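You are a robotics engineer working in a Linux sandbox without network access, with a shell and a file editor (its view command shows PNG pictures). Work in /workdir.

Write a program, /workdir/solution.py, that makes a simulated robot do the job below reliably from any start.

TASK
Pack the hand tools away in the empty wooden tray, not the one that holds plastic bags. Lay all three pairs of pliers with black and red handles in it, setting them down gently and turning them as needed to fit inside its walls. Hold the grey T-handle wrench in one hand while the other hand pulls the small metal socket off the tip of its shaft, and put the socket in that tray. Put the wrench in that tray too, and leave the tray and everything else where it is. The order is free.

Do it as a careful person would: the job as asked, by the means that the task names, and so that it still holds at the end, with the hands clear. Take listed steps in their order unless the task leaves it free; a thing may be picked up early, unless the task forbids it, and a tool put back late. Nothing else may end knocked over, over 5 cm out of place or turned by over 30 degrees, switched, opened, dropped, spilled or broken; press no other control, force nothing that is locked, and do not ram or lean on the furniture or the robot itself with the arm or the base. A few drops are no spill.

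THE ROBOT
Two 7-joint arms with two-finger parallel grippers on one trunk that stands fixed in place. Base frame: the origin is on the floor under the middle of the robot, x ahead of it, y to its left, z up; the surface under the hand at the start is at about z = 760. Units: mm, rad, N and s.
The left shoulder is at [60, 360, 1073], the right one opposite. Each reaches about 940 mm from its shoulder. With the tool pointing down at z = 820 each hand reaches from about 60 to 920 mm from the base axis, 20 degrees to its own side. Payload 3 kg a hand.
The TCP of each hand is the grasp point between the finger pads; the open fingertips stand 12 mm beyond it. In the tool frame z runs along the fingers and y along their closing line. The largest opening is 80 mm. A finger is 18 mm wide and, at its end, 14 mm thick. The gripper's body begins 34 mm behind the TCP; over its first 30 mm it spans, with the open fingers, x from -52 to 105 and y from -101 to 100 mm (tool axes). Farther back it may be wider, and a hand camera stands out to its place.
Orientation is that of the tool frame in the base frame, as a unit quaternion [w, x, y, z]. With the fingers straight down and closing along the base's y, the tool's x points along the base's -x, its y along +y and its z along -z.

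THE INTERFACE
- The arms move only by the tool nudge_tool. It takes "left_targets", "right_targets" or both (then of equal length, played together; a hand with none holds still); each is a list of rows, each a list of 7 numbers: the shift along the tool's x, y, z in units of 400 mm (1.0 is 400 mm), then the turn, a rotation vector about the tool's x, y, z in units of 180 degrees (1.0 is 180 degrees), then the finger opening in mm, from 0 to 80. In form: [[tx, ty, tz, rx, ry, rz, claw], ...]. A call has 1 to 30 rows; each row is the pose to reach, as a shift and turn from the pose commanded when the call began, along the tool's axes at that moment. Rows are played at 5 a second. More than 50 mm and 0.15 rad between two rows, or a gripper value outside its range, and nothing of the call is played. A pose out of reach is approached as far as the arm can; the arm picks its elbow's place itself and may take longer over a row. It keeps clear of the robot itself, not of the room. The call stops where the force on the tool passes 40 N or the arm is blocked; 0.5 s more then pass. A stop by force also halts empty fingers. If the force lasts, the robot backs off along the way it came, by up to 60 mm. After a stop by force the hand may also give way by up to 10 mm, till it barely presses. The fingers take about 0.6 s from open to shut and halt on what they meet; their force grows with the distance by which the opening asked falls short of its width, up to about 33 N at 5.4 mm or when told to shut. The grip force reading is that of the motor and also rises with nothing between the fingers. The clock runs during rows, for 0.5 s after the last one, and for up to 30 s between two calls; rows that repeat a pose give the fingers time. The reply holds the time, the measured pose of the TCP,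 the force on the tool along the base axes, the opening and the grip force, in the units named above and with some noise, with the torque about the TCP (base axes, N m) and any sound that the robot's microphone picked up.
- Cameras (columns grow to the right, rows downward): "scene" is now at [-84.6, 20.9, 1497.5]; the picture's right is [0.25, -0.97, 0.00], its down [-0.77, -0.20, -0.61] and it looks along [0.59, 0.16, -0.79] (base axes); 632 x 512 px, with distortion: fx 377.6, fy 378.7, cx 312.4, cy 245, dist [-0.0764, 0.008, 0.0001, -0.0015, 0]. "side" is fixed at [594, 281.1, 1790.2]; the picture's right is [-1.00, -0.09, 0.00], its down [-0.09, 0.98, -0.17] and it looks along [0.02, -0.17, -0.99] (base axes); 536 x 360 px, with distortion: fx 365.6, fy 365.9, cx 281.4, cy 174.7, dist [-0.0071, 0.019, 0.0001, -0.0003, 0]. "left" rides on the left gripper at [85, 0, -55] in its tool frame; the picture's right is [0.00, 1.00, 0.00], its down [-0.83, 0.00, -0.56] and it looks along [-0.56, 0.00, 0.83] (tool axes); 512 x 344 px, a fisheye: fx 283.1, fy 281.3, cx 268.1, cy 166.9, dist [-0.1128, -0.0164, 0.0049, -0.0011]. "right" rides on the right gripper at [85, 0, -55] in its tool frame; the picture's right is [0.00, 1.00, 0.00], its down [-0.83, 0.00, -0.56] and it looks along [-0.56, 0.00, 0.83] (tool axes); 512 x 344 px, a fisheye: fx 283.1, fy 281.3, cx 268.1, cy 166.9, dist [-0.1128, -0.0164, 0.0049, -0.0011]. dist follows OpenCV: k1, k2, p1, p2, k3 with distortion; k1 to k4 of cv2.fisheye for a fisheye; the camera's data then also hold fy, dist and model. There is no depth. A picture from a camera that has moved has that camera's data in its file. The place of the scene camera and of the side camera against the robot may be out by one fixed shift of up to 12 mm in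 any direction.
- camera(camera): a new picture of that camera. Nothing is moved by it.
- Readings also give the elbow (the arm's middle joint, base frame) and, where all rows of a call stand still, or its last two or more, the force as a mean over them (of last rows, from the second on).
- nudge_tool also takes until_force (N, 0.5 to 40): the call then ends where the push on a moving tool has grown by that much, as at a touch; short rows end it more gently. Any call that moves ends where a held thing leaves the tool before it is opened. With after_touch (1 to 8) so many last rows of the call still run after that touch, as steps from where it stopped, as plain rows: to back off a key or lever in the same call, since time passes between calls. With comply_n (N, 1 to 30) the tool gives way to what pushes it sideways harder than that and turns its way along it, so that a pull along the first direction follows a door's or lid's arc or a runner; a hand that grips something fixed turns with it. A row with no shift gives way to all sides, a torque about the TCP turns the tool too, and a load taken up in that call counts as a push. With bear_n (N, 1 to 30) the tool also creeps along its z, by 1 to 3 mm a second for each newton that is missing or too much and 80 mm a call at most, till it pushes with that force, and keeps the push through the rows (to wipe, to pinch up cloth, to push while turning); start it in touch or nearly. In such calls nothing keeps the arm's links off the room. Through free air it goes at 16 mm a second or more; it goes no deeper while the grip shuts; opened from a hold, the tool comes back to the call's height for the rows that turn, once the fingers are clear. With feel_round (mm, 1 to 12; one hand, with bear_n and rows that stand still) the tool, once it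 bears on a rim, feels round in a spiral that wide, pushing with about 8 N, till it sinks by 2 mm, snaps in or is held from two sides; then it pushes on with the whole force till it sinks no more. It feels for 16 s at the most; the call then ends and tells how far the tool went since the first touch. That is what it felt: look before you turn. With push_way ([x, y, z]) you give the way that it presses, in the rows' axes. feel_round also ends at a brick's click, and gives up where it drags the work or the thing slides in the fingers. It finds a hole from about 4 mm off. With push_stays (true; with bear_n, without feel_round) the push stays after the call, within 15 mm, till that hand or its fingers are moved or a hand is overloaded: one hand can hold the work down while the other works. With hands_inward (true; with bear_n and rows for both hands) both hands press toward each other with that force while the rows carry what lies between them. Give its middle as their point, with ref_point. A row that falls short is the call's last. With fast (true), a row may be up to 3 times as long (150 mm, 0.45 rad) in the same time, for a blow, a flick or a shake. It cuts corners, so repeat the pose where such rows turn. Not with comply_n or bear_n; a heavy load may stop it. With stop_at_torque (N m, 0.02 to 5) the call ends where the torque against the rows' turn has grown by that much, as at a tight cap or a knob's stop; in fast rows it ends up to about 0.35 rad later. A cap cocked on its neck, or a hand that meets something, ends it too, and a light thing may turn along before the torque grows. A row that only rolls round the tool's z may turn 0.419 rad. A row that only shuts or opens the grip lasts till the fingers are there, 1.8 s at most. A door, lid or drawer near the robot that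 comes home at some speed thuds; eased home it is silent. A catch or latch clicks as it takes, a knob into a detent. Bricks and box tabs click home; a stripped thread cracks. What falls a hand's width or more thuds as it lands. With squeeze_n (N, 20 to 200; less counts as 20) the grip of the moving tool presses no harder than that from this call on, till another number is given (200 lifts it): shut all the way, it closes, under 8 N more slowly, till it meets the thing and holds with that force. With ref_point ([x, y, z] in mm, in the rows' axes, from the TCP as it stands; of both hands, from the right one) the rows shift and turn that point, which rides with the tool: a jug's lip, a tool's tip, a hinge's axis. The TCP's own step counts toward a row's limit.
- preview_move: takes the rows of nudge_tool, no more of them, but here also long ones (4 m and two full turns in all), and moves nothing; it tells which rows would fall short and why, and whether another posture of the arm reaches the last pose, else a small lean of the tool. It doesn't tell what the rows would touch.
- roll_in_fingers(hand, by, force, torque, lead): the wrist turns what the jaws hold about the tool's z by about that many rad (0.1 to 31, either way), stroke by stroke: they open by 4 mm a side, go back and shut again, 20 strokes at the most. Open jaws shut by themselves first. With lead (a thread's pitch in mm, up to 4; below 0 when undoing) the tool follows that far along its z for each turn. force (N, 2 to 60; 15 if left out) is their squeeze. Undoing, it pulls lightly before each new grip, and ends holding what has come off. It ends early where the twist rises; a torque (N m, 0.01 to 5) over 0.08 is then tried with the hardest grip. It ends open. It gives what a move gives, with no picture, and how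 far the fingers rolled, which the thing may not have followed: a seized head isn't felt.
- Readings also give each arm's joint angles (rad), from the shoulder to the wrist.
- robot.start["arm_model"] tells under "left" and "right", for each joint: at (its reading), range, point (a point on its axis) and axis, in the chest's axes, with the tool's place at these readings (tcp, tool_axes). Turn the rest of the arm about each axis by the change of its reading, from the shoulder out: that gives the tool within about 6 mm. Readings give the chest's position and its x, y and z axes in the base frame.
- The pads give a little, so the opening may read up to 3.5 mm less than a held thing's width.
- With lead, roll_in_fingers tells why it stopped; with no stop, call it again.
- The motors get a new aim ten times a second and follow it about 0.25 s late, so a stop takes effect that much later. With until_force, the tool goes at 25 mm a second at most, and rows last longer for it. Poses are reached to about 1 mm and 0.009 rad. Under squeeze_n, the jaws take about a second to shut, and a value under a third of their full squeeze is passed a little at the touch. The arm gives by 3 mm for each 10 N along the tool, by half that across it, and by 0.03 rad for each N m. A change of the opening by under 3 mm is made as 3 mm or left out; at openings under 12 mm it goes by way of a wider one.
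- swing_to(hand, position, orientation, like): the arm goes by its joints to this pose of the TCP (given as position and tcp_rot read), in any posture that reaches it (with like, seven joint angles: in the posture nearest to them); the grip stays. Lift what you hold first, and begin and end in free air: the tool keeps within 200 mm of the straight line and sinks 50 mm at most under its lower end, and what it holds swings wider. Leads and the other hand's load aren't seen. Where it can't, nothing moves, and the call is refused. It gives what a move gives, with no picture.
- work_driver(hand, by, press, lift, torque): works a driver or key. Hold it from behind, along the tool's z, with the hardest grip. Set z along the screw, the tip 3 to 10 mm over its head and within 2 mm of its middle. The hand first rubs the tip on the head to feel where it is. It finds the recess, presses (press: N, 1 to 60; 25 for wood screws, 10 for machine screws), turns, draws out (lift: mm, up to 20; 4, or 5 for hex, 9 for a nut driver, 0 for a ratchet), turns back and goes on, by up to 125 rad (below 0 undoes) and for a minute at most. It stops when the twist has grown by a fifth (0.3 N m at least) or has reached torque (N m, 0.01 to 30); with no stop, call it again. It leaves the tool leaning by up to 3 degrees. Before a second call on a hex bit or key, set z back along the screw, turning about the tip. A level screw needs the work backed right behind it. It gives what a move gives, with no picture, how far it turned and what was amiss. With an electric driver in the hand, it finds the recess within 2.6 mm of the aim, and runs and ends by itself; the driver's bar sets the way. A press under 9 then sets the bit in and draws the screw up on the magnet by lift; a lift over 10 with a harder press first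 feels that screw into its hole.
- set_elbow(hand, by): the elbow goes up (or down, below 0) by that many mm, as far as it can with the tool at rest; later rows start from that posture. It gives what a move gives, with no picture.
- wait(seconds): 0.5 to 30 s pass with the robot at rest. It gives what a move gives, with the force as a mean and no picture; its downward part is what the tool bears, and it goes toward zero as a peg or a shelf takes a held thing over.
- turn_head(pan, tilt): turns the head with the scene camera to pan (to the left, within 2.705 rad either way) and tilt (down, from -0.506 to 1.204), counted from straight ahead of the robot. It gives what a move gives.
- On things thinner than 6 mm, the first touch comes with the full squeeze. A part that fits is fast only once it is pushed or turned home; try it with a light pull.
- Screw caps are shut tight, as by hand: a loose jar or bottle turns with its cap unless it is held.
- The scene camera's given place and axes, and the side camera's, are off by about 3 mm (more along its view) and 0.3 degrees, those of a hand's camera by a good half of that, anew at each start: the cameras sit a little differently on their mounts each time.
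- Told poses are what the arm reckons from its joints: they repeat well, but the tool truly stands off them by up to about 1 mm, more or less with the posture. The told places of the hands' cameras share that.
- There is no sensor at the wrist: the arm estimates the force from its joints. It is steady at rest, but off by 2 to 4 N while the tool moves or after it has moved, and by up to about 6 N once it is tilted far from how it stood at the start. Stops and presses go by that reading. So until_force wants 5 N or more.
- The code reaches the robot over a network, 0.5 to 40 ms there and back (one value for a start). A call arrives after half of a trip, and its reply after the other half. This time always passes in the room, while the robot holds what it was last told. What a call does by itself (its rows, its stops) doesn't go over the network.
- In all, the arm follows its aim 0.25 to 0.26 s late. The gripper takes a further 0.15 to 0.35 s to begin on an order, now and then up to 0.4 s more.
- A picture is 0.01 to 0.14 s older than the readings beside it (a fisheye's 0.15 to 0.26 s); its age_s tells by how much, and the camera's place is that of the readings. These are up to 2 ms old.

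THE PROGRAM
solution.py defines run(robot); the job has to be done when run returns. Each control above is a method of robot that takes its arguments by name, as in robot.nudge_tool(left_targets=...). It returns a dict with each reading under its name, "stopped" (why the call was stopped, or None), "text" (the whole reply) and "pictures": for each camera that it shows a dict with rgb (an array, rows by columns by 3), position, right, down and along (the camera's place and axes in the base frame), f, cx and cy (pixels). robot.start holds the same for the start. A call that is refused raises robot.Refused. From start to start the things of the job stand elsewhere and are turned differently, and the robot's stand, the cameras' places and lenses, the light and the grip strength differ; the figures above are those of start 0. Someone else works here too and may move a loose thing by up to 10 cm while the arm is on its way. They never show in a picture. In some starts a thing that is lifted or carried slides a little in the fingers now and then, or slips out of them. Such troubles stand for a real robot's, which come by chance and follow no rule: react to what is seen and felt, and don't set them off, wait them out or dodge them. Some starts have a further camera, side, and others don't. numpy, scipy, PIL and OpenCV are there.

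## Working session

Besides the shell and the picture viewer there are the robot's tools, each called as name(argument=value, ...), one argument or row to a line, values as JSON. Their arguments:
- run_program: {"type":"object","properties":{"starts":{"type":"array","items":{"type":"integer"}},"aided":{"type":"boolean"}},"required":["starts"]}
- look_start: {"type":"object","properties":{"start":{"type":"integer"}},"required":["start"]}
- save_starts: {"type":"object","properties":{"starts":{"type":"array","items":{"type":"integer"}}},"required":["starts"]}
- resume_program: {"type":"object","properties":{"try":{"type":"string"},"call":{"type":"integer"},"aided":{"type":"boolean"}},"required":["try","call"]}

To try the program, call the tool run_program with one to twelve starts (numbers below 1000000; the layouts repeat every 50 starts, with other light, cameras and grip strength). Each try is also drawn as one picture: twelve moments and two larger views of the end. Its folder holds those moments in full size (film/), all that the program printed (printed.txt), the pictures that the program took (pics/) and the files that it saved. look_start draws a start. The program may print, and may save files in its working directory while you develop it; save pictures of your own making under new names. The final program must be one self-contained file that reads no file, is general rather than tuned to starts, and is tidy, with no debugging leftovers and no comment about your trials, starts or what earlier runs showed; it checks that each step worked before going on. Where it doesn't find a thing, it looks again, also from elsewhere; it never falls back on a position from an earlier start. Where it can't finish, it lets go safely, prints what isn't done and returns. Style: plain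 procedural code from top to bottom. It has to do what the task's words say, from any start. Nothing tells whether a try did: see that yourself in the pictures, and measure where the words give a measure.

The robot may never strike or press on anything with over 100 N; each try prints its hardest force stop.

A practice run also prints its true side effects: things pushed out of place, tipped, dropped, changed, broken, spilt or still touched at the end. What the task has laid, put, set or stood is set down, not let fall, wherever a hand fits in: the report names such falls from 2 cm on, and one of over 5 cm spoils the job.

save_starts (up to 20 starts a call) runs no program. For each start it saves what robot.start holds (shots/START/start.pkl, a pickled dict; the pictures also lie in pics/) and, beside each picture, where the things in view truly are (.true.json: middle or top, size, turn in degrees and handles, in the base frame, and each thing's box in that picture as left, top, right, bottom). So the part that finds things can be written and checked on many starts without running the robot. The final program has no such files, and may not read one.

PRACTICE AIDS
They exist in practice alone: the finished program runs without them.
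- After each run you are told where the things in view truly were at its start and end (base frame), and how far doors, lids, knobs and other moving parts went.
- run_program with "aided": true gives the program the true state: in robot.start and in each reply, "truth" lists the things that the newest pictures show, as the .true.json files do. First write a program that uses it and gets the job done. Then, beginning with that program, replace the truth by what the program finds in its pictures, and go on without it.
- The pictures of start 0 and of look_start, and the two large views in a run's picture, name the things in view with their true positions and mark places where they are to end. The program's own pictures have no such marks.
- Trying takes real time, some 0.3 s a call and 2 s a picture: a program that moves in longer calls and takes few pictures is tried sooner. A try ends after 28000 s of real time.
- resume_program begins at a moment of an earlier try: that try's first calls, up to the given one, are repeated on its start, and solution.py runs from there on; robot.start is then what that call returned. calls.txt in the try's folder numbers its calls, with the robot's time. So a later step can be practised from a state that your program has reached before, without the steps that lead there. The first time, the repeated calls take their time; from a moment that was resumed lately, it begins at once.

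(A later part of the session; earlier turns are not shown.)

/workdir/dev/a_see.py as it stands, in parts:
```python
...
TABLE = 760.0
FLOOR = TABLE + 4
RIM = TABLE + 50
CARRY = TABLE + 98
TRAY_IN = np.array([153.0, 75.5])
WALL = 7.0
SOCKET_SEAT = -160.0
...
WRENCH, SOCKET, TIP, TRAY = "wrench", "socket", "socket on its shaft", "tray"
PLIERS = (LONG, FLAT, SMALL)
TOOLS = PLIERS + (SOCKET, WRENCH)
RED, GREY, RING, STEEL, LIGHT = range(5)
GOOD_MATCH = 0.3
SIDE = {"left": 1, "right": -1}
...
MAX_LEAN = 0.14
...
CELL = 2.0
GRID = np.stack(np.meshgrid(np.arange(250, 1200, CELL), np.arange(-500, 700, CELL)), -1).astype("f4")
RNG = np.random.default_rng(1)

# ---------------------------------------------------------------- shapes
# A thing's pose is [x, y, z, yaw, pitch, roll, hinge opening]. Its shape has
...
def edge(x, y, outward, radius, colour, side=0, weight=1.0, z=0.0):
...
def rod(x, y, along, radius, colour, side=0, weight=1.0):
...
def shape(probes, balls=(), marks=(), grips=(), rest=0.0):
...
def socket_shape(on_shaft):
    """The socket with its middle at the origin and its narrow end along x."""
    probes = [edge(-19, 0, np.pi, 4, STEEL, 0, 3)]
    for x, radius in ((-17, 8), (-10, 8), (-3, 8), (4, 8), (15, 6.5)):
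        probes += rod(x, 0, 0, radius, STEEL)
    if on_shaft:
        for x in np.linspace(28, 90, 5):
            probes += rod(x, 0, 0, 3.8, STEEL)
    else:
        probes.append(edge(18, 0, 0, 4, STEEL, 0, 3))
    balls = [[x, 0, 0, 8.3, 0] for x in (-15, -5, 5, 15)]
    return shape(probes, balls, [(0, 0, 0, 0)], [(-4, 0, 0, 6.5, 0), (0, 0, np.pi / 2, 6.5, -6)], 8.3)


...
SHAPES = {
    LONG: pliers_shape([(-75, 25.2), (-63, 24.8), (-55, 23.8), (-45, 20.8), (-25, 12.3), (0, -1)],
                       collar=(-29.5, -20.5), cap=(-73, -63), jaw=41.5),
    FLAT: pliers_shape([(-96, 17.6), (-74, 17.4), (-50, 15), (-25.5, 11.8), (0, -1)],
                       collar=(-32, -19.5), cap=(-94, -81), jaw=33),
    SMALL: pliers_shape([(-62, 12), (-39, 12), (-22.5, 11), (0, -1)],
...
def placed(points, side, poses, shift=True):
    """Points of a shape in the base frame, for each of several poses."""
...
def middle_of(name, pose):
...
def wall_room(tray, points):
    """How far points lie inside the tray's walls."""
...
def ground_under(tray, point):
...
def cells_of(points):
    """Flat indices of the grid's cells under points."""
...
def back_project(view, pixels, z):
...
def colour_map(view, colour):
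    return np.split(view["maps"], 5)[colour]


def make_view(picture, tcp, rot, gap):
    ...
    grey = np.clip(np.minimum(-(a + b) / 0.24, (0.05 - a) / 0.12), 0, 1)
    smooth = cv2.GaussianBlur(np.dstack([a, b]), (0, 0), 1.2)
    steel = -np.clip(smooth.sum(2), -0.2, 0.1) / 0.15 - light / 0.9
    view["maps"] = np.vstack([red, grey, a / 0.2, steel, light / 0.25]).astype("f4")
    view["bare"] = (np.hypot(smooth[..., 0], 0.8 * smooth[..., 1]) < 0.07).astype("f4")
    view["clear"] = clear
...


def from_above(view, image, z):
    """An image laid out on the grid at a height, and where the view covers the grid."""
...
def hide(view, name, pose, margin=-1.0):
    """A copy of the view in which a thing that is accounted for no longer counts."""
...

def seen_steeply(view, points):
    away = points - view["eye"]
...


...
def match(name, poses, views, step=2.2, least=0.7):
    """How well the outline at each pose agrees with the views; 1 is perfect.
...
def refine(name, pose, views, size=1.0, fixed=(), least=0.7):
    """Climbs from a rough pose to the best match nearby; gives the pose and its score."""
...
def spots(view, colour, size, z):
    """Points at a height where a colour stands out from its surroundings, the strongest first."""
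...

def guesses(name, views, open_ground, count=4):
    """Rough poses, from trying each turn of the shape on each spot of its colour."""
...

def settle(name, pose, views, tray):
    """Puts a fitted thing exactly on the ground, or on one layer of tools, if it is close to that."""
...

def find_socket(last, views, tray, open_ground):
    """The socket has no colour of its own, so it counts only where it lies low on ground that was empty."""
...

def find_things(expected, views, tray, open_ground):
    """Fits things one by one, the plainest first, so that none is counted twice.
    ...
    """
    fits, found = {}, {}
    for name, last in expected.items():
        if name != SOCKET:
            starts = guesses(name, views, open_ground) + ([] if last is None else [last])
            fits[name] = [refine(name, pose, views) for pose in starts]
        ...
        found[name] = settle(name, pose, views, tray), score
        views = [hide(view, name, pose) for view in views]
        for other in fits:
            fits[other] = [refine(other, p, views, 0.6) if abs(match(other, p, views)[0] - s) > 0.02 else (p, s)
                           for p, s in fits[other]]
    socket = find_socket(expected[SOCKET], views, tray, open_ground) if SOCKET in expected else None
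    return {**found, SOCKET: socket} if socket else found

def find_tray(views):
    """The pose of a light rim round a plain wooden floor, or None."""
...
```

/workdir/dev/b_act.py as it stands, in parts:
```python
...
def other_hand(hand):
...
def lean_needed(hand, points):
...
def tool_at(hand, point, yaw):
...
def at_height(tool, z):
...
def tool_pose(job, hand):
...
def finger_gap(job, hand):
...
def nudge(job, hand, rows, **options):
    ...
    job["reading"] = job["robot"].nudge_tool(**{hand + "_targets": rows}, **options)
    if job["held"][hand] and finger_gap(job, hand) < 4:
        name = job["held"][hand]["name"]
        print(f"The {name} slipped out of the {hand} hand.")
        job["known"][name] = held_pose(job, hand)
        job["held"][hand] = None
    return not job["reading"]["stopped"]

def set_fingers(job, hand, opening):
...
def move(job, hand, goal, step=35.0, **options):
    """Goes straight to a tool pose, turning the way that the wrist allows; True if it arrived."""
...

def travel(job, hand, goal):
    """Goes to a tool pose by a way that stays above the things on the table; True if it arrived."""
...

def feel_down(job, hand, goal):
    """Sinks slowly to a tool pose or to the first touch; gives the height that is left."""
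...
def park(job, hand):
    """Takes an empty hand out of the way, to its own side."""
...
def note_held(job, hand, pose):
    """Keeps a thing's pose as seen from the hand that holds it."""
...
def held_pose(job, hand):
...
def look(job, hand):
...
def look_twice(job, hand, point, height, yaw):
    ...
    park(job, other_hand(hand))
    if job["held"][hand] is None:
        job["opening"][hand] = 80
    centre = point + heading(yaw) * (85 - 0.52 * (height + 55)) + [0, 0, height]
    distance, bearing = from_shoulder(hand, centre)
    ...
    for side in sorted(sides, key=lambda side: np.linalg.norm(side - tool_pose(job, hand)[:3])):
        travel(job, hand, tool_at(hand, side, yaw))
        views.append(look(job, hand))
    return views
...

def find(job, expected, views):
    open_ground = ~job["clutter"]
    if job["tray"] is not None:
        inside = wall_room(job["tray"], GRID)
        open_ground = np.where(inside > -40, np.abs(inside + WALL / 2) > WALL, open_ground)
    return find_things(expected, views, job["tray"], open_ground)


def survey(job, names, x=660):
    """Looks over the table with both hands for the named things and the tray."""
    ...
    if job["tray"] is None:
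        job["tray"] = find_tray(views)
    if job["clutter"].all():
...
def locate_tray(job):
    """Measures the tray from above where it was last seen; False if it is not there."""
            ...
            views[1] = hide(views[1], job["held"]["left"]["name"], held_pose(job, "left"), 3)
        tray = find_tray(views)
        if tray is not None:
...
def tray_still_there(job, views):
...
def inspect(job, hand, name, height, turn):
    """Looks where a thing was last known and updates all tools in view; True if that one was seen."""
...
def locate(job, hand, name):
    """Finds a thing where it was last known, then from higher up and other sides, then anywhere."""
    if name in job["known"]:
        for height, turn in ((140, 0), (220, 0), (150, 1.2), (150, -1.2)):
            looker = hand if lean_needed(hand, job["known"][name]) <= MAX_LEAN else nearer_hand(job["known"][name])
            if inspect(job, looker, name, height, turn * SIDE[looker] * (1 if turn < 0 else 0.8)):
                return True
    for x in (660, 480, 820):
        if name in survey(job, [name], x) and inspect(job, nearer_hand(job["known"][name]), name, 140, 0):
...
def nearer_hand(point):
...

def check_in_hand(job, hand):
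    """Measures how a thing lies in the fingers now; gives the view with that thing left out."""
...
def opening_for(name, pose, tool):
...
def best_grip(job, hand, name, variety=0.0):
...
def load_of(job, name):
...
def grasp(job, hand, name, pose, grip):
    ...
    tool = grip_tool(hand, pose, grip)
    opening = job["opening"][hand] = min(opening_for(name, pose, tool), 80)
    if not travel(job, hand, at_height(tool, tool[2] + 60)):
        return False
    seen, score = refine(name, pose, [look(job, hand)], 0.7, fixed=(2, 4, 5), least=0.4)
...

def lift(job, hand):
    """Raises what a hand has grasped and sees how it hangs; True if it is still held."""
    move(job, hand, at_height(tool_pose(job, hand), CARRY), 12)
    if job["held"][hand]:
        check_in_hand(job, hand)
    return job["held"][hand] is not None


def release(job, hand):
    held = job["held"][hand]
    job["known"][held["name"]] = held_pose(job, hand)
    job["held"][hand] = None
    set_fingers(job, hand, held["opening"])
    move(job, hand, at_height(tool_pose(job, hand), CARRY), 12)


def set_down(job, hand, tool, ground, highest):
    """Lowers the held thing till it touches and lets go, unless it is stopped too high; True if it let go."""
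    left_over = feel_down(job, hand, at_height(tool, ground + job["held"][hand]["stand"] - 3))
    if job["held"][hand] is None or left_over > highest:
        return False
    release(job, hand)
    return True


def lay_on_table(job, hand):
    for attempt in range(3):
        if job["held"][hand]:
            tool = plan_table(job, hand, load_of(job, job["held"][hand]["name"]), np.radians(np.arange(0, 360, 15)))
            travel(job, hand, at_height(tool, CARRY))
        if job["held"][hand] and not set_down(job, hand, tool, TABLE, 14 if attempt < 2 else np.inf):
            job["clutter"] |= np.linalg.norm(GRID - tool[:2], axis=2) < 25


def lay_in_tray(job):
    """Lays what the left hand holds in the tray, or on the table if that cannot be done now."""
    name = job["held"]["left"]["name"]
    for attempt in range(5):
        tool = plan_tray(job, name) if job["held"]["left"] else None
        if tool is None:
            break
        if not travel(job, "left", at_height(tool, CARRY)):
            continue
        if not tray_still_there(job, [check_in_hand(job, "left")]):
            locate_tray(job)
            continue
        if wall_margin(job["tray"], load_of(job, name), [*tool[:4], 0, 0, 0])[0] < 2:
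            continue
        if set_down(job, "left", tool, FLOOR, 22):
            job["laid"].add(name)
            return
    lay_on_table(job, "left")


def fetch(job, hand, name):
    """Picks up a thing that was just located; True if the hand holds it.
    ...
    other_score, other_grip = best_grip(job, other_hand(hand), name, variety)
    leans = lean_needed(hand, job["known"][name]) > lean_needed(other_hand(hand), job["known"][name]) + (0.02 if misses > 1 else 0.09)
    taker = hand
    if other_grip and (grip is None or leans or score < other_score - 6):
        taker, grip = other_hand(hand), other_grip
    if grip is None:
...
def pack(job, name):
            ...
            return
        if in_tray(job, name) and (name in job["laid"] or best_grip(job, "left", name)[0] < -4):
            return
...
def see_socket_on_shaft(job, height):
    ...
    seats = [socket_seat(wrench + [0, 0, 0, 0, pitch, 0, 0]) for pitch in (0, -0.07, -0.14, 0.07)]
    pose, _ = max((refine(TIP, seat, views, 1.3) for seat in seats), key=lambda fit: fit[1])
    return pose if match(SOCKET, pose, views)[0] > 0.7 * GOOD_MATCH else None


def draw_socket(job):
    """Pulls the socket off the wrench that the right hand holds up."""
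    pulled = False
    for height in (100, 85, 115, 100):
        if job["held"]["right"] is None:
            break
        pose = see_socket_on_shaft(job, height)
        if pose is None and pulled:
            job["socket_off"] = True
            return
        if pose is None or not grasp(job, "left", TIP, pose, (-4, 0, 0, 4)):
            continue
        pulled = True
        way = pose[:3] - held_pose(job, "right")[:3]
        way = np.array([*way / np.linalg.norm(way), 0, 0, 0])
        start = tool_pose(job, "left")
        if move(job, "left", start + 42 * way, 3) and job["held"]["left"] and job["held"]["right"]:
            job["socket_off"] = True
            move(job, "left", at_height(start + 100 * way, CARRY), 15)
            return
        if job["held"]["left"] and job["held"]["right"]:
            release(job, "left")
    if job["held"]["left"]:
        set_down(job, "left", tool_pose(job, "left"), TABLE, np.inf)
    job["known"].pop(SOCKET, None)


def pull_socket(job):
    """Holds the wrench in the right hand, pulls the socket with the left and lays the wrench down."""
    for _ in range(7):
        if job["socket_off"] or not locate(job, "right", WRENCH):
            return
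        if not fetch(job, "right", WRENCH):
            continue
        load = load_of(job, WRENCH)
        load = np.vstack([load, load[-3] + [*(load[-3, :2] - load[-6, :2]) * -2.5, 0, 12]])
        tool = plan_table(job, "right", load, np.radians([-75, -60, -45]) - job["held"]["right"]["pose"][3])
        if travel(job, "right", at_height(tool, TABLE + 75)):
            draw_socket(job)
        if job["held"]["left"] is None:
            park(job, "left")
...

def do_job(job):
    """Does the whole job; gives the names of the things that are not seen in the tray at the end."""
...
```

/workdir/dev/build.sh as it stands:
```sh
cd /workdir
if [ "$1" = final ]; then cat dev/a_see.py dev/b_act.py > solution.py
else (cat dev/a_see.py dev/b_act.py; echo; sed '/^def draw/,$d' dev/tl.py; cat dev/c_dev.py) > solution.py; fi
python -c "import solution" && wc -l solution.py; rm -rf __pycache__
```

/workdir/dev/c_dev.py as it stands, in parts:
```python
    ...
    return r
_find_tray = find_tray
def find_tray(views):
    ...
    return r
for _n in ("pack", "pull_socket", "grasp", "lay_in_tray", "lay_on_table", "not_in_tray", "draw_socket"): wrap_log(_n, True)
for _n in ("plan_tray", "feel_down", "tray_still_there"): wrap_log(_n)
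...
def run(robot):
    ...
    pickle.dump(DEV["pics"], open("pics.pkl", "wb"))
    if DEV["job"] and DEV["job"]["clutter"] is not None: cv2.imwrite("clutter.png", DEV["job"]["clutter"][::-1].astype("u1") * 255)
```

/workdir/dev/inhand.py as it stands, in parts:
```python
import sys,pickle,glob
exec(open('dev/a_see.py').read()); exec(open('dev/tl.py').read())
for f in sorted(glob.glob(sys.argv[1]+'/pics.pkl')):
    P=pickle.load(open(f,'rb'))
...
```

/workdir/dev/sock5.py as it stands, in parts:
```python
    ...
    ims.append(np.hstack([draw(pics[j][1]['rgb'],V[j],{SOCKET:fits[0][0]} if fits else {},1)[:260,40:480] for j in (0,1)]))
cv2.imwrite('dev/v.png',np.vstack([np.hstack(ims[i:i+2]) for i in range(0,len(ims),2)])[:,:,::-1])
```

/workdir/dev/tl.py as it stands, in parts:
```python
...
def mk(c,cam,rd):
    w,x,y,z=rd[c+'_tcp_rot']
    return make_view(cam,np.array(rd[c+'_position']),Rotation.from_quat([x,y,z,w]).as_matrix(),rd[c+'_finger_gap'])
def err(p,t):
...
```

```bash
cd /workdir && python - <<'EOF'
s=open('dev/a_see.py').read()
s=s.replace('''    smooth = cv2.GaussianBlur(np.dstack([a, b]), (0, 0), 1.2)
    steel = -np.clip(smooth.sum(2), -0.2, 0.1) / 0.15 - light / 0.9
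''','''    smooth = cv2.GaussianBlur(np.dstack([a, b]), (0, 0), 1.2)
    olive = np.clip(cv2.GaussianBlur(b - a, (0, 0), 2), -0.1, 0.1)
    steel = olive / 0.06 - np.clip(smooth.sum(2), -0.2, 0.1) / 0.3 - light / 0.9
''')
a=s.index('def guesses('); b=s.index('def settle(')
s=s[:a]+'''def distinct_best(poses, scores, count):
    """The best poses, of which no two are nearly the same."""
    for _ in range(min(count, len(poses))):
        pose = poses[np.argmax(scores)]
        scores[(np.linalg.norm(poses[:, :2] - pose[:2], axis=1) < 12) & (np.cos(poses[:, 3] - pose[3]) > 0.96)] = -1
        yield pose


def guesses(name, views):
    """Rough poses, from trying each turn of the shape on each spot of red."""
    marks, found = SHAPES[name]["marks"], []
    turns = np.array([[0, 0, 0, yaw, 0, 0, opening] for yaw in np.radians(np.arange(0, 360, 8))
                      for opening in ((0, 0.25, 0.5) if name in PLIERS else (0,))])
    offsets = placed(marks[:, :3], marks[:, 3], turns).reshape(-1, 3)
    for view in views:
        points = spots(view, RING, 1.8, TABLE + SHAPES[name]["rest"] + marks[0, 2] + 5)[:30]
        if not len(points):
            continue
        poses = np.tile(np.repeat(turns, len(marks), 0), (len(points), 1))
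        poses[:, :3] = (points[:, None] - offsets).reshape(-1, 3)
        for pose in distinct_best(poses, match(name, poses, [view], 3.5), 4):
            ray = view["eye"] - middle_of(name, pose)
            column = np.tile(pose, (24, 1))
            column[:, :3] += np.arange(-9, 63, 3)[:, None] * ray / ray[2]
            by_height = match(name, column, views, 3.5)
            found.append((by_height.max(), column[np.argmax(by_height)]))
    return [pose for _, pose in sorted(found, key=lambda item: -item[0])[:4]]


'''+s[b:]
a=s.index('def find_socket('); b=s.index('def find_things(')
s=s[:a]+'''def find_socket(views, tray, open_ground):
    """The socket has little colour of its own, so it counts only where it lies on ground that was empty."""
    views = [hide(view, TRAY, tray, 1) for view in views]
    points = np.vstack([spots(view, STEEL, 4.0, TABLE + 10) for view in views])
    poses = np.array([[x, y, ground_under(tray, [x, y]) + SHAPES[SOCKET]["rest"], yaw, 0, 0, 0]
                      for x, y, _ in points[open_ground.take(cells_of(points))]
                      for yaw in np.radians(np.arange(0, 360, 15))])
    if not len(poses):
        return None
    starts = distinct_best(poses, match(SOCKET, poses, views, 3.5, 0.9), 6)
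    fits = [refine(SOCKET, pose, views, fixed=(2, 4, 5), least=0.9) for pose in starts]
    pose, score = max(fits, key=lambda fit: fit[1])
    return (pose, score) if score > 1.4 * GOOD_MATCH else None


'''+s[b:]
s=s.replace("guesses(name, views, open_ground) +","guesses(name, views) +")
s=s.replace('''    fits, found = {}, {}
    for name, last in expected.items():''','''    fits, found, plain = {}, {}, views
    for name, last in expected.items():''')
s=s.replace('''        views = [hide(view, name, pose) for view in views]
''','''        views = [hide(view, name, pose) for view in views]
        plain = [hide(view, name, pose, 1.5) for view in plain]
''')
s=s.replace("find_socket(expected[SOCKET], views, tray, open_ground)","find_socket(plain, tray, open_ground)")
s=s.replace('''    return shape(probes, balls, [(0, 0, 0, 0)], [(-4, 0, 0, 6.5, 0), (0, 0, np.pi / 2, 6.5, -6)], 8.3)''','''    return shape(probes, balls, grips=[(-4, 0, 0, 6.5, 0), (0, 0, np.pi / 2, 6.5, -6)], rest=8.3)''')
a=s.index('def find_tray(')
s=s[:a]+'''def rims(views, plain_floor):
    """Rough poses of the tray, from laying its outline on the light ridges at the rim's height."""
    ridges, seen = 0, 0
    for view in views:
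        light, covered = from_above(view, colour_map(view, LIGHT), RIM)
        ridge = cv2.morphologyEx(cv2.GaussianBlur(light, (0, 0), 0.8), cv2.MORPH_TOPHAT,
                                 cv2.getStructuringElement(cv2.MORPH_ELLIPSE, (9, 9)))
        ridges, seen = ridges + np.minimum(ridge, 0.5) * covered, seen + covered
    ridges = np.where(seen > 0, ridges / np.maximum(seen, 1) - 0.1, 0).astype("f4")
    corners = np.array([[1, 1, 0], [1, -1, 0], [-1, -1, 0], [-1, 1, 0]]) * [*(TRAY_IN + WALL / 2), 0]
    rough = []
    for yaw in np.radians(np.arange(0, 180, 2)):
        outline = placed(corners, 0, [0, 0, 0, yaw, 0, 0, 0])[0, :, :2] / CELL
        rim = cv2.polylines(np.zeros((181, 181), "f4"), [np.round(outline + 90).astype("i4")], True, 1)
        floor = cv2.fillConvexPoly(np.zeros((181, 181), "f4"), np.round(outline * 0.85 + 90).astype("i4"), 1)
        pattern = rim / rim.sum() - plain_floor * floor / floor.sum()
        fit = cv2.filter2D(ridges, -1, pattern, borderType=cv2.BORDER_CONSTANT)
        cell = np.unravel_index(fit.argmax(), fit.shape)
        rough.append((fit[cell], [*GRID[cell], RIM, yaw, 0, 0, 0]))
    return [pose for _, pose in sorted(rough, key=lambda item: -item[0])[:6]]


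def find_empty_tray(views):
    """The pose of a light rim round a plain wooden floor, or None."""
    fits = [refine(TRAY, pose, views, least=0.4) for pose in rims(views, True)]
    greys = [from_above(view, colour_map(view, GREY), FLOOR + 15) for view in views]
    for pose, score in sorted(fits, key=lambda fit: -fit[1]):
        inside = wall_room(pose, GRID) > 15
        floor = np.concatenate([grey[inside & covered] for grey, covered in greys])
        if score > GOOD_MATCH and floor.size and floor.mean() < 0.35:
            return pose
    return None


def find_tray_near(last, views):
    """The pose of the tray at or near its last place, whatever lies in it, or None."""
    fits = [refine(TRAY, pose, views, least=0.8) for pose in [last] + rims(views, True) + rims(views, False)]
    fits = [(pose, score) for pose, score in fits
            if score > 1.4 * GOOD_MATCH and np.linalg.norm(pose[:2] - last[:2]) < 140]
    return max(fits, key=lambda fit: fit[1])[0] if fits else None
'''
open('dev/a_see.py','w').write(s)
EOF
cat > dev/retest.py <<'EOF'
# offline re-run of perception on recorded pairs: retest.py GLOB what
import sys,pickle,glob
exec(open('dev/a_see.py').read()); exec(open('dev/tl.py').read())
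def pairs(P):
    i=0
    while i<len(P)-1:
        a,b=P[i],P[i+1]
        if a[0]==b[0] and abs(a[3][a[0]+'_position'][2]-b[3][a[0]+'_position'][2])<3 and b[3]['time_s']-a[3]['time_s']<2.6 and a[0] not in a[6]:
            yield i,a,b; i+=1
        i+=1
for f in sorted(glob.glob(sys.argv[1]+'/pics.pkl')):
    P=pickle.load(open(f,'rb'))[:70]; out=[]
    clutter=cv2.imread(f.replace('pics.pkl','clutter.png'),0)[::-1]>0
    for i,a,b in pairs(P):
        tr=a[2]+b[2]; z=a[3][a[0]+'_position'][2]; V=[mk(x[0],x[1],x[3]) for x in (a,b)]; t=tpose(tr,TRAY)
        if sys.argv[2]=='tray' and t is not None and abs(z-990)<4:
            for k in range(2):
                last=t+np.array([*(RNG.uniform(-70,70,2)*k),0,k*RNG.uniform(-.5,.5),0,0,0])
                r=find_tray_near(last,V); out.append('%d:%s'%(i,None if r is None else '%.2f/%.0f'%(match(TRAY,r,V,least=.8)[0],np.linalg.norm(r[:2]-t[:2]))))
        if sys.argv[2]=='tip' and 'right' in a[6] and a[0]=='left':
            w=a[6]['right'][1]; seats=[np.array([*placed([[SOCKET_SEAT,0,0]],0,w+[0,0,0,0,pp,0,0])[0,0],*w[3:]]) for pp in (0,-.07,-.14,.07)]
            p,s=max((refine(TIP,q,V,1.3) for q in seats),key=lambda f:f[1]); out.append('%d: %.2f %.2f %s'%(i,s,match(SOCKET,p,V)[0],err(p,tpose(tr,TIP))))
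        if sys.argv[2]=='sock' and a[5] is not None and not a[6]:
            t=a[5] if t is None else t
            inside=wall_room(t,GRID); og=np.where(inside>-40,np.abs(inside+WALL/2)>WALL,~clutter)
            GOOD_MATCH=.3; r=find_things({n:a[4].get(n) for n in TOOLS if n!=SOCKET},V,t,og); W=V
            for n,(p,s) in r.items(): W=[hide(v,n,p,1.5) for v in W]
            GOOD_MATCH=0; k=find_socket(W,t,og); p=tpose(tr,SOCKET)
            if k is not None:
                d=99 if p is None else np.linalg.norm(k[0][:2]-p[:2])
                out.append('%d:%s%d'%(i,'T' if d<12 else 'n' if d<30 else 'F',k[1]*100)+('(%.0f)'%d if d<30 else '@%.0f,%.0f'%tuple(k[0][:2]) if k[1]>.38 else ''))
    print(f[5:16],*out)
EOF
python dev/retest.py 'runs/010*' tray; python dev/retest.py 'runs/010*' tip;  python dev/retest.py 'runs/010*' sock
```

```text
010_start1/ 4:0.81/2 4:0.81/2 47:0.82/3 47:0.82/3
010_start15 4:0.87/2 4:0.87/2 44:0.85/1 44:0.85/1
010_start2/ 4:0.76/3 4:0.76/3 56:0.74/3 56:0.74/3
010_start3/ 4:0.79/2 4:0.79/2 46:0.84/2 46:0.84/2
010_start36 4:0.56/2 4:0.56/2 62:0.64/1 62:0.64/1 68:0.58/2 68:0.58/2
010_start38 4:0.90/1 4:0.90/1 44:0.93/0 44:0.93/0 64:0.88/1 64:0.88/1
010_start1/ 34: 0.78 0.60 [-0.6 -0.5 -4.3] y-0 p-5 r-2 o0
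010_start15 31: 0.78 0.65 [-0.1 2.9 0.1] y-1 p1 r-0 o0
010_start2/ 43: 0.82 0.77 [0.5 2.5 6.2] y-0 p-1 r-1 o0
010_start3/ 31: 0.81 0.68 [-0.9 1.2 0.6] y-3 p1 r-2 o0
010_start36 46: 0.67 0.57 [-1.0 2.9 -2.2] y-1 p-1 r-1 o0
010_start38 31: 0.83 0.70 [-0.5 2.3 1.6] y-1 p-1 r-2 o0
010_start1/ 4:F37 6:F48@821,-95 11:F21 13:F54@707,-134 16:F49@820,-97 21:F29 23:F53@829,-72 28:F23 30:F42@427,91 38:T80(1) 40:F34 45:T61(3) 47:T46(5) 49:T61(6)
010_start15 4:F29 6:F43@643,-118 11:F37 13:F50@705,-37 18:F23 20:F54@541,-290 25:F24 27:F39@618,-150 35:T72(5) 37:F39@703,-35 42:T71(3) 44:T74(4) 46:T58(5) 48:T46(6) 51:F35 54:F38@585,665 57:T44(2) 60:T37(4) 63:F35 66:T43(3)
010_start2/ 4:F38@776,-53 6:F38@685,-126 10:T65(6) 15:F33 17:F47@767,-265 21:T65(7) 26:F31 28:F69@783,-396 32:F39@747,-164 37:F27 39:F42@537,152 47:T76(1) 49:F41@478,-104 54:n52(16) 56:T57(1) 58:F43@918,-51 60:T61(4) 62:T59(1) 65:n45(18) 68:T46(6)
010_start3/ 4:T62(4) 6:F56@818,-34 11:F38@744,-41 13:F57@707,-86 18:F42@643,208 20:F64@821,-33 25:T36(4) 27:F44@707,-86 37:T75(3) 39:F39@703,-89 44:T71(6) 46:T56(6) 48:F50@658,150 50:T52(7) 53:n50(13) 56:T39(12) 59:T52(3) 62:T44(1) 65:T53(7)
010_start36 4:F41@549,-87 6:F43@680,-171 10:T48(3) 15:F28 17:F42@811,-134 21:F48@476,-147 24:T56(2) 29:F29 31:F72@785,-452 35:F38@741,-220 40:T41(6) 42:F42@593,-120 50:n34(18) 53:F26 55:F57@503,103 60:T58(2) 62:T65(2) 64:T49(1) 66:F37 68:T52(2)
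010_start38 4:F39@712,-40 6:F42@802,-43 11:F17 13:F50@809,-35 18:F18 20:F55@639,-290 25:F24 27:F44@532,210 35:T83(3) 37:F31 42:T74(4) 44:T55(5) 46:T62(6) 48:F47@762,-86 50:F53@917,9 52:F51@918,9 54:F51@917,9 56:F47@921,17 58:F50@918,8 60:F44@760,-89 62:F49@920,11 64:T54(5) 66:T68(4)
```

```bash
cd /workdir && cat > dev/sock6.py <<'EOF'
import sys,pickle
exec(open('dev/a_see.py').read()); exec(open('dev/tl.py').read())
ims=[]
for arg in sys.argv[1:]:
    run,i=arg.split(':'); i=int(i); f='runs/%s/pics.pkl'%run
    P=pickle.load(open(f,'rb')); a,b=P[i],P[i+1]; clutter=cv2.imread(f.replace('pics.pkl','clutter.png'),0)[::-1]>0
    V=[mk(x[0],x[1],x[3]) for x in (a,b)]; t=a[5]
    inside=wall_room(t,GRID); og=np.where(inside>-40,np.abs(inside+WALL/2)>WALL,~clutter)
    GOOD_MATCH=.3; r=find_things({n:a[4].get(n) for n in TOOLS if n!=SOCKET},V,t,og); W=V
    for n,(p,s) in r.items(): W=[hide(v,n,p,1.5) for v in W]
    GOOD_MATCH=0; k=find_socket(W,t,og)
    ims.append(draw(a[1]['rgb'],W[0],{SOCKET:k[0]} if k else {},1)[:290])
while len(ims)%3: ims.append(ims[0]*0)
cv2.imwrite('dev/v.png',np.vstack([np.hstack(ims[i:i+3]) for i in range(0,len(ims),3)])[:,:,::-1])
EOF
python dev/sock6.py 010_start1:13 010_start1:23 010_start15:20 010_start2:28 010_start3:20 010_start3:13 010_start36:55 010_start38:50 010_start36:21
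```

```text
(no output)
```

View /workdir/dev/v.png

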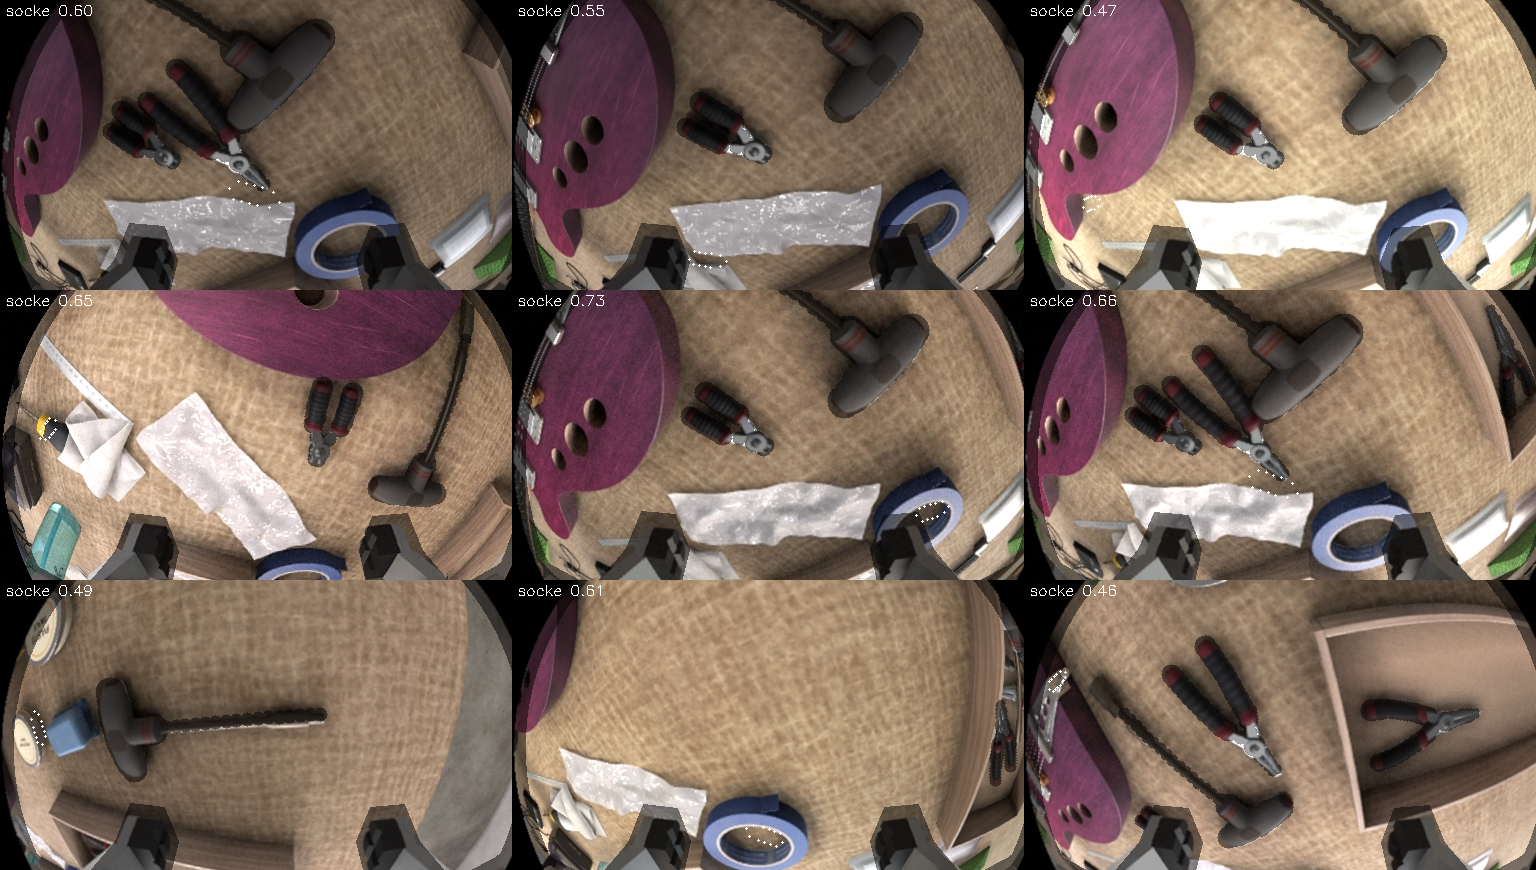

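```bash
cd /workdir && python - <<'EOF'
s=open('dev/a_see.py').read()
s=s.replace("RED, GREY, RING, STEEL, LIGHT = range(5)","RED, GREY, RING, STEEL, OLIVE, LIGHT = range(6)")
s=s.replace('np.split(view["maps"], 5)','np.split(view["maps"], 6)')
s=s.replace('''    olive = np.clip(cv2.GaussianBlur(b - a, (0, 0), 2), -0.1, 0.1)
    steel = olive / 0.06 - np.clip(smooth.sum(2), -0.2, 0.1) / 0.3 - light / 0.9
    view["maps"] = np.vstack([red, grey, a / 0.2, steel, light / 0.25]).astype("f4")
''','''    pale = -np.clip(smooth.sum(2), -0.2, 0.1)
    steel = pale / 0.15 - light / 0.9
    olive = pale / 0.3 - light / 0.9 + np.clip(cv2.GaussianBlur(b - a, (0, 0), 2), -0.1, 0.1) / 0.06
    view["maps"] = np.vstack([red, grey, a / 0.2, steel, olive, light / 0.25]).astype("f4")
''')
s=s.replace('''    probes = [edge(-19, 0, np.pi, 4, STEEL, 0, 3)]
    for x, radius in ((-17, 8), (-10, 8), (-3, 8), (4, 8), (15, 6.5)):
        probes += rod(x, 0, 0, radius, STEEL)
    if on_shaft:
        for x in np.linspace(28, 90, 5):
            probes += rod(x, 0, 0, 3.8, STEEL)
    else:
        probes.append(edge(18, 0, 0, 4, STEEL, 0, 3))
''','''    colour = STEEL if on_shaft else OLIVE
    probes = [edge(-19, 0, np.pi, 4, colour, 0, 3)]
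    for x, radius in ((-17, 8), (-10, 8), (-3, 8), (4, 8), (15, 6.5)):
        probes += rod(x, 0, 0, radius, colour)
    if on_shaft:
        for x in np.linspace(28, 90, 5):
            probes += rod(x, 0, 0, 3.8, colour)
    else:
        probes.append(edge(18, 0, 0, 4, colour, 0, 3))
''')
s=s.replace('''def seen_steeply(''','''def only_ground(view, cells):
    """A copy of the view in which only the marked cells of the table count."""
    rows, cols = np.nonzero(view["clear"])
    points = back_project(view, np.c_[cols, rows], TABLE + 5)
    clear = np.zeros_like(view["clear"])
    clear[rows, cols] = cells.take(cells_of(points)) & seen_steeply(view, points)
    return dict(view, clear=clear)


def seen_steeply(''')
s=s.replace('''    views = [hide(view, TRAY, tray, 1) for view in views]
    points = np.vstack([spots(view, STEEL, 4.0, TABLE + 10) for view in views])
    poses = np.array([[x, y, ground_under(tray, [x, y]) + SHAPES[SOCKET]["rest"], yaw, 0, 0, 0]
                      for x, y, _ in points[open_ground.take(cells_of(points))]
                      for yaw in np.radians(np.arange(0, 360, 15))])
''','''    views = [only_ground(hide(view, TRAY, tray, 1), open_ground) for view in views]
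    poses = np.array([[x, y, ground_under(tray, [x, y]) + SHAPES[SOCKET]["rest"], yaw, 0, 0, 0]
                      for view in views for x, y, _ in spots(view, OLIVE, 4.0, TABLE + 10)
                      for yaw in np.radians(np.arange(0, 360, 15))])
''')
open('dev/a_see.py','w').write(s)
for f in ('dev/retest.py','dev/sock6.py'):
    s=open(f).read(); s=s.replace("og=np.where(inside>-40,np.abs(inside+WALL/2)>WALL,~clutter)","og=(inside>-30)|~(cv2.dilate(clutter.astype('u1'),np.ones((5,5)))>0)"); open(f,'w').write(s)
EOF
python dev/retest.py 'runs/010*' tip;  python dev/retest.py 'runs/010*' sock
```

```text
010_start1/ 34: 0.95 0.64 [-0.7 1.1 2.9] y-0 p-0 r-2 o0
010_start15 31: 0.94 0.62 [1.3 1.2 2.1] y-1 p-1 r-0 o0
010_start2/ 43: 0.97 0.78 [0.7 2.1 4.8] y-1 p-2 r-1 o0
010_start3/ 31: 0.89 0.68 [-0.2 0.9 2.6] y-1 p-0 r-2 o0
010_start36 46: 0.90 0.61 [0.7 2.1 4.1] y-1 p-1 r-1 o0
010_start38 31: 0.94 0.73 [0.2 -1.3 2.0] y-0 p-3 r-2 o0
010_start1/ 4:F17 6:F20 11:F21 13:F19 16:F22 21:F29 23:F25 28:F23 30:T36(7) 38:T80(1) 40:F27 45:T67(1) 47:T46(5) 49:T61(6)
010_start15 4:F25 6:F17 11:F22 13:F14 18:F26 20:F26 25:F24 27:n32(14) 35:T72(5) 37:F22 42:T71(3) 44:T74(4) 46:T58(5) 48:T47(5) 51:F41@661,399 54:F41@660,400 57:T44(2) 60:F41@661,399 63:T42(3) 66:T43(3)
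010_start2/ 4:F30 6:F23 10:T65(6) 15:F33 17:F19 21:T70(0) 26:F32 28:n43(13) 32:F23 37:F27 39:n34(16) 47:T76(1) 49:F36 54:T54(3) 56:T55(1) 58:n41(13) 60:T60(4) 62:T60(1) 65:T54(2) 68:T43(9)
010_start3/ 4:T62(1) 6:F20 11:F35 13:F29 18:F42@644,208 20:F24 25:F32 27:T35(3) 37:T75(3) 39:F23 44:T71(6) 46:T56(6) 48:F50@658,150 50:T52(7) 53:T50(12) 56:T38(12) 59:T50(3) 62:T43(3) 65:T47(3)
010_start36 4:F28 6:F23 10:T53(3) 15:T30(3) 17:F24 21:T56(4) 24:T56(2) 29:F23 31:T35(7) 35:F27 40:F22 42:n27(20) 50:T63(3) 53:F14 55:F29 60:T57(2) 62:T65(2) 64:T53(5) 66:F20 68:T52(2)
010_start38 4:F39@712,-40 6:F15 11:F19 13:F27 18:F19 20:F31 25:F24 27:n26(16) 35:T83(3) 37:F27 42:T68(4) 44:T67(5) 46:T71(5) 48:n29(25) 50:F15 52:F12 54:F10 56:F12 58:F14 60:F13 62:F11 64:T57(5) 66:T68(4)
```

```bash
cd /workdir && python - <<'EOF'
def sub(s,old,new):
    assert s.count(old)==1,(s.count(old),old)
    return s.replace(old,new)
def between(s,a,b,new):
    i=s.index(a); j=s.index(b,i); return s[:i]+new+s[j:]
s=open('dev/a_see.py').read()
s=sub(s,"def find_socket(views, tray, open_ground):","def find_socket(last, views, tray, open_ground):")
s=sub(s,'''    pose, score = max(fits, key=lambda fit: fit[1])
    return (pose, score) if score > 1.4 * GOOD_MATCH else None
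''','''    if last is not None:
        fits = [(pose, score + 0.12 * (np.linalg.norm(pose[:2] - last[:2]) < 25)) for pose, score in fits]
    pose, score = max(fits, key=lambda fit: fit[1])
    return (pose, score) if score > 1.5 * GOOD_MATCH else None
''')
s=sub(s,"find_socket(plain, tray, open_ground)","find_socket(expected[SOCKET], plain, tray, open_ground)")
open('dev/a_see.py','w').write(s)

s=open('dev/b_act.py').read()
s=between(s,"def travel(","def feel_down(",'''def rise(job, hand):
    """Goes straight up till the hand and its load are above the things on the table."""
    here = tool_pose(job, hand)
    return here[2] > CARRY - 5 or move(job, hand, at_height(here, CARRY), 12)


def travel(job, hand, goal, opening=None):
    """Goes to a tool pose over the things on the table and sets the fingers on the way; True if it arrived."""
    if not rise(job, hand):
        return False
    if opening is not None:
        job["opening"][hand] = opening
    if not move(job, hand, at_height(goal, max(goal[2], CARRY))):
        return False
    return goal[2] >= CARRY or move(job, hand, goal, 15)


''')
s=sub(s,'''    if job["held"][hand] is None:
        job["opening"][hand] = 80
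    centre''','''    centre''')
s=sub(s,"        travel(job, hand, tool_at(hand, side, yaw))\n","        travel(job, hand, tool_at(hand, side, yaw), None if job[\"held\"][hand] else 80)\n")
s=between(s,"def find(job","def survey(",'''def find(job, expected, views):
    open_ground = cv2.dilate(job["clutter"].astype("u1"), np.ones((5, 5))) == 0
    if job["tray"] is not None:
        open_ground |= wall_room(job["tray"], GRID) > -30
    return find_things(expected, views, job["tray"], open_ground)


''')
s=sub(s,'job["tray"] = find_tray(views)','job["tray"] = find_empty_tray(views)')
s=sub(s,"tray = find_tray(views)",'tray = find_tray_near(job["tray"], views)')
s=sub(s,'''        for height, turn in ((140, 0), (220, 0), (150, 1.2), (150, -1.2)):
            looker = hand if lean_needed(hand, job["known"][name]) <= MAX_LEAN else nearer_hand(job["known"][name])
            if inspect(job, looker, name, height, turn * SIDE[looker] * (1 if turn < 0 else 0.8)):
''','''        looker = hand if lean_needed(hand, job["known"][name]) <= MAX_LEAN else nearer_hand(job["known"][name])
        for height, turn in ((140, 0), (220, 0), (150, 0.9), (150, -1.2)):
            if inspect(job, looker, name, height, turn * SIDE[looker]):
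''')
s=between(s,"def check_in_hand(","# ------",'''def check_in_hand(job, hand, view):
    """Measures how a thing lies in the fingers now; False if it is not seen there."""
    name = job["held"][hand]["name"]
    if name == SOCKET:
        return finger_gap(job, hand) < 20
    pose, score = refine(name, held_pose(job, hand), [view], 1.5, fixed=(2, 5), least=0.4)
    if score > GOOD_MATCH:
        note_held(job, hand, pose)
    return score > GOOD_MATCH


''')
s=sub(s,'''    opening = job["opening"][hand] = min(opening_for(name, pose, tool), 80)
    if not travel(job, hand, at_height(tool, tool[2] + 60)):
''','''    opening = min(opening_for(name, pose, tool), 80)
    if not travel(job, hand, at_height(tool, tool[2] + 60), opening):
''')
s=between(s,"def lift(","def lay_on_table(",'''def release(job, hand):
    held = job["held"][hand]
    job["known"][held["name"]] = held_pose(job, hand)
    job["held"][hand] = None
    set_fingers(job, hand, held["opening"])
    rise(job, hand)


def set_down(job, hand, tool, ground, highest=np.inf):
    """Lowers the held thing till it touches and lets go, unless it is stopped too high; True if it let go."""
    left_over = feel_down(job, hand, at_height(tool, ground + job["held"][hand]["stand"] - 3))
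    if job["held"][hand] is None or left_over > highest:
        return False
    release(job, hand)
    return True


def put_straight_down(job, hand):
    tool = tool_pose(job, hand)
    if job["held"][hand]:
        set_down(job, hand, tool, ground_under(job["tray"], tool))


def lift(job, hand):
    """Raises what a hand has grasped; puts it back if it is not seen to hang as meant. True if it is held."""
    rise(job, hand)
    if job["held"][hand] and not check_in_hand(job, hand, look(job, hand)):
        put_straight_down(job, hand)
    return job["held"][hand] is not None


''')
s=between(s,"def lay_on_table(","def fetch(",'''def lay_on_table(job, hand):
    for highest in (14, 14, np.inf):
        if job["held"][hand]:
            tool = plan_table(job, hand, load_of(job, job["held"][hand]["name"]), np.radians(np.arange(0, 360, 15)))
            travel(job, hand, at_height(tool, CARRY))
        if job["held"][hand] and not set_down(job, hand, tool_pose(job, hand), TABLE, highest):
            job["clutter"] |= np.linalg.norm(GRID - tool[:2], axis=2) < 25


def lay_in_tray(job):
    """Lays what the left hand holds in the tray, or on the table if that cannot be done now."""
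    name = job["held"]["left"]["name"]
    for _ in range(6):
        tool = plan_tray(job, name) if job["held"]["left"] else None
        if tool is None:
            break
        if not (travel(job, "left", at_height(tool, CARRY)) and job["held"]["left"]):
            continue
        view = look(job, "left")
        check_in_hand(job, "left", view)
        if not tray_still_there(job, [hide(view, name, held_pose(job, "left"), 3)]):
            locate_tray(job)
        elif wall_margin(job["tray"], load_of(job, name), [*tool[:4], 0, 0, 0])[0] > 1:
            if set_down(job, "left", tool, FLOOR, 22):
                job["laid"].add(name)
                return
    lay_on_table(job, "left")


''')
s=sub(s,'''    leans = lean_needed(hand, job["known"][name]) > lean_needed(other_hand(hand), job["known"][name]) + (0.02 if misses > 1 else 0.09)
    taker = hand
    if other_grip and (grip is None or leans or score < other_score - 6):
''','''    more_lean = lean_needed(hand, job["known"][name]) - lean_needed(other_hand(hand), job["known"][name])
    taker = hand
    if other_grip and (score < other_score - 6 or more_lean > (0.02 if misses > 1 else 0.09)):
''')
s=sub(s,'best_grip(job, "left", name)[0] < -4','best_grip(job, "left", name)[0] < -10')
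s=sub(s,'''    pose, _ = max((refine(TIP, seat, views, 1.3) for seat in seats), key=lambda fit: fit[1])
    return pose if match(SOCKET, pose, views)[0] > 0.7 * GOOD_MATCH else None
''','''    pose, _ = max((refine(TIP, seat, views, 1.3) for seat in seats), key=lambda fit: fit[1])
    return pose if match(SOCKET, pose, views)[0] > 1.2 * GOOD_MATCH else None
''')
s=between(s,"def draw_socket(","def do_job(",'''def draw_socket(job):
    """Pulls the socket off the wrench that the right hand holds up; later tries grip it behind its shoulder."""
    for height, along in ((100, -4), (85, -4), (115, 17), (100, 17)):
        if job["held"]["right"] is None:
            break
        pose = see_socket_on_shaft(job, height)
        if pose is None and SOCKET in job["known"]:
            job["socket_off"] = True
            return
        if pose is None or not grasp(job, "left", TIP, pose, (along, 0, 0, 3)):
            continue
        way = pose[:3] - held_pose(job, "right")[:3]
        way = np.array([*way / np.linalg.norm(way), 0, 0, 0])
        start = tool_pose(job, "left")
        if move(job, "left", start + 42 * way, 3) and all(job["held"].values()):
            job["socket_off"] = True
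            move(job, "left", at_height(start + 100 * way, CARRY), 15)
            return
        if all(job["held"].values()):
            release(job, "left")
    put_straight_down(job, "left")


def pull_socket(job):
    """Holds the wrench in the right hand, pulls the socket with the left and lays the wrench down."""
    for _ in range(7):
        if job["socket_off"] or not locate(job, "right", WRENCH):
            return
        if not fetch(job, "right", WRENCH):
            continue
        in_hand = job["held"]["right"]["pose"]
        room_to_pull = [*placed([[SOCKET_SEAT - 45, 0, 0]], 0, in_hand)[0, 0], 20]
        load = np.vstack([load_of(job, WRENCH), room_to_pull])
        tool = plan_table(job, "right", load, np.radians([-80, -70, -60, -50]) - in_hand[3])
        if travel(job, "right", at_height(tool, TABLE + 75)):
            draw_socket(job)
        park(job, "left")
        lay_on_table(job, "right")


''')
s=sub(s,'''        if job["held"][hand]:
            set_down(job, hand, tool_pose(job, hand), TABLE, np.inf)
        park(job, hand)''','''        put_straight_down(job, hand)
        park(job, hand)''')
s=sub(s,'''    if job["held"][hand] and finger_gap(job, hand) < 4:
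        name = job["held"][hand]["name"]
        print(f"The {name} slipped out of the {hand} hand.")
        job["known"][name] = held_pose(job, hand)
        job["held"][hand] = None
''','''    for side, held in job["held"].items():
        if held and finger_gap(job, side) < 4:
            print(f"The {held['name']} slipped out of the {side} hand.")
            job["known"][held["name"]] = held_pose(job, side)
            job["held"][side] = None
''')
open('dev/b_act.py','w').write(s)

s=open('dev/c_dev.py').read()
s=between(s,"_find_tray = find_tray","for _n in (\"pack\"",'''def wrap_tray(fname):
    f = globals()[fname]
    def g(*a):
        r = f(*a); views = a[-1]; truth = sum([DEV["pics"][v["id"]][2] for v in views], [])
        dlog("  tray", [v["id"] for v in views], "NONE" if r is None else (fmt(r), "%.2f" % match(TRAY, r, views, least=.4)[0], err(r, tpose(truth, TRAY))))
        return r
    globals()[fname] = g
wrap_tray("find_empty_tray"); wrap_tray("find_tray_near")
''')
s=sub(s,'"not_in_tray", "draw_socket")','"not_in_tray", "draw_socket", "survey")')
open('dev/c_dev.py','w').write(s)
s=open('dev/retest.py').read(); s=s.replace("find_socket(W","find_socket(None,W"); open('dev/retest.py','w').write(s)
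s=open('dev/sock6.py').read(); s=s.replace("find_socket(W","find_socket(None,W"); open('dev/sock6.py','w').write(s)
EOF
grep -n "rise" dev/b_act.py | head -30; sh dev/build.sh; python -m pyflakes solution.py 2>/dev/null | head
```

```text
90:def rise(job, hand):
98:    if not rise(job, hand):
302:    x, y, turn, rise = grip[:4]
303:    return tool_at(hand, placed([[x, y, 0]], 0, pose)[0, 0] + [0, 0, rise], pose[3] + turn)
310:    for x, y, turn, rise, preference in SHAPES[name]["grips"][:1 if for_pulling else None]:
312:            grip = (x, y, turn + flip, rise)
337:        x, y, _, rise, _ = SHAPES[name]["grips"][0]
338:        pose = np.array([-x, -y, -rise, 0, 0, 0, job["known"][name][6] if name in job["known"] else 0])
459:    rise(job, hand)
479:    rise(job, hand)
1233 solution.py
```

```bash
cd /workdir && sed -i 's/\brise(job, hand)/go_up(job, hand)/' dev/b_act.py && sh dev/build.sh
```

```text
1233 solution.py
```

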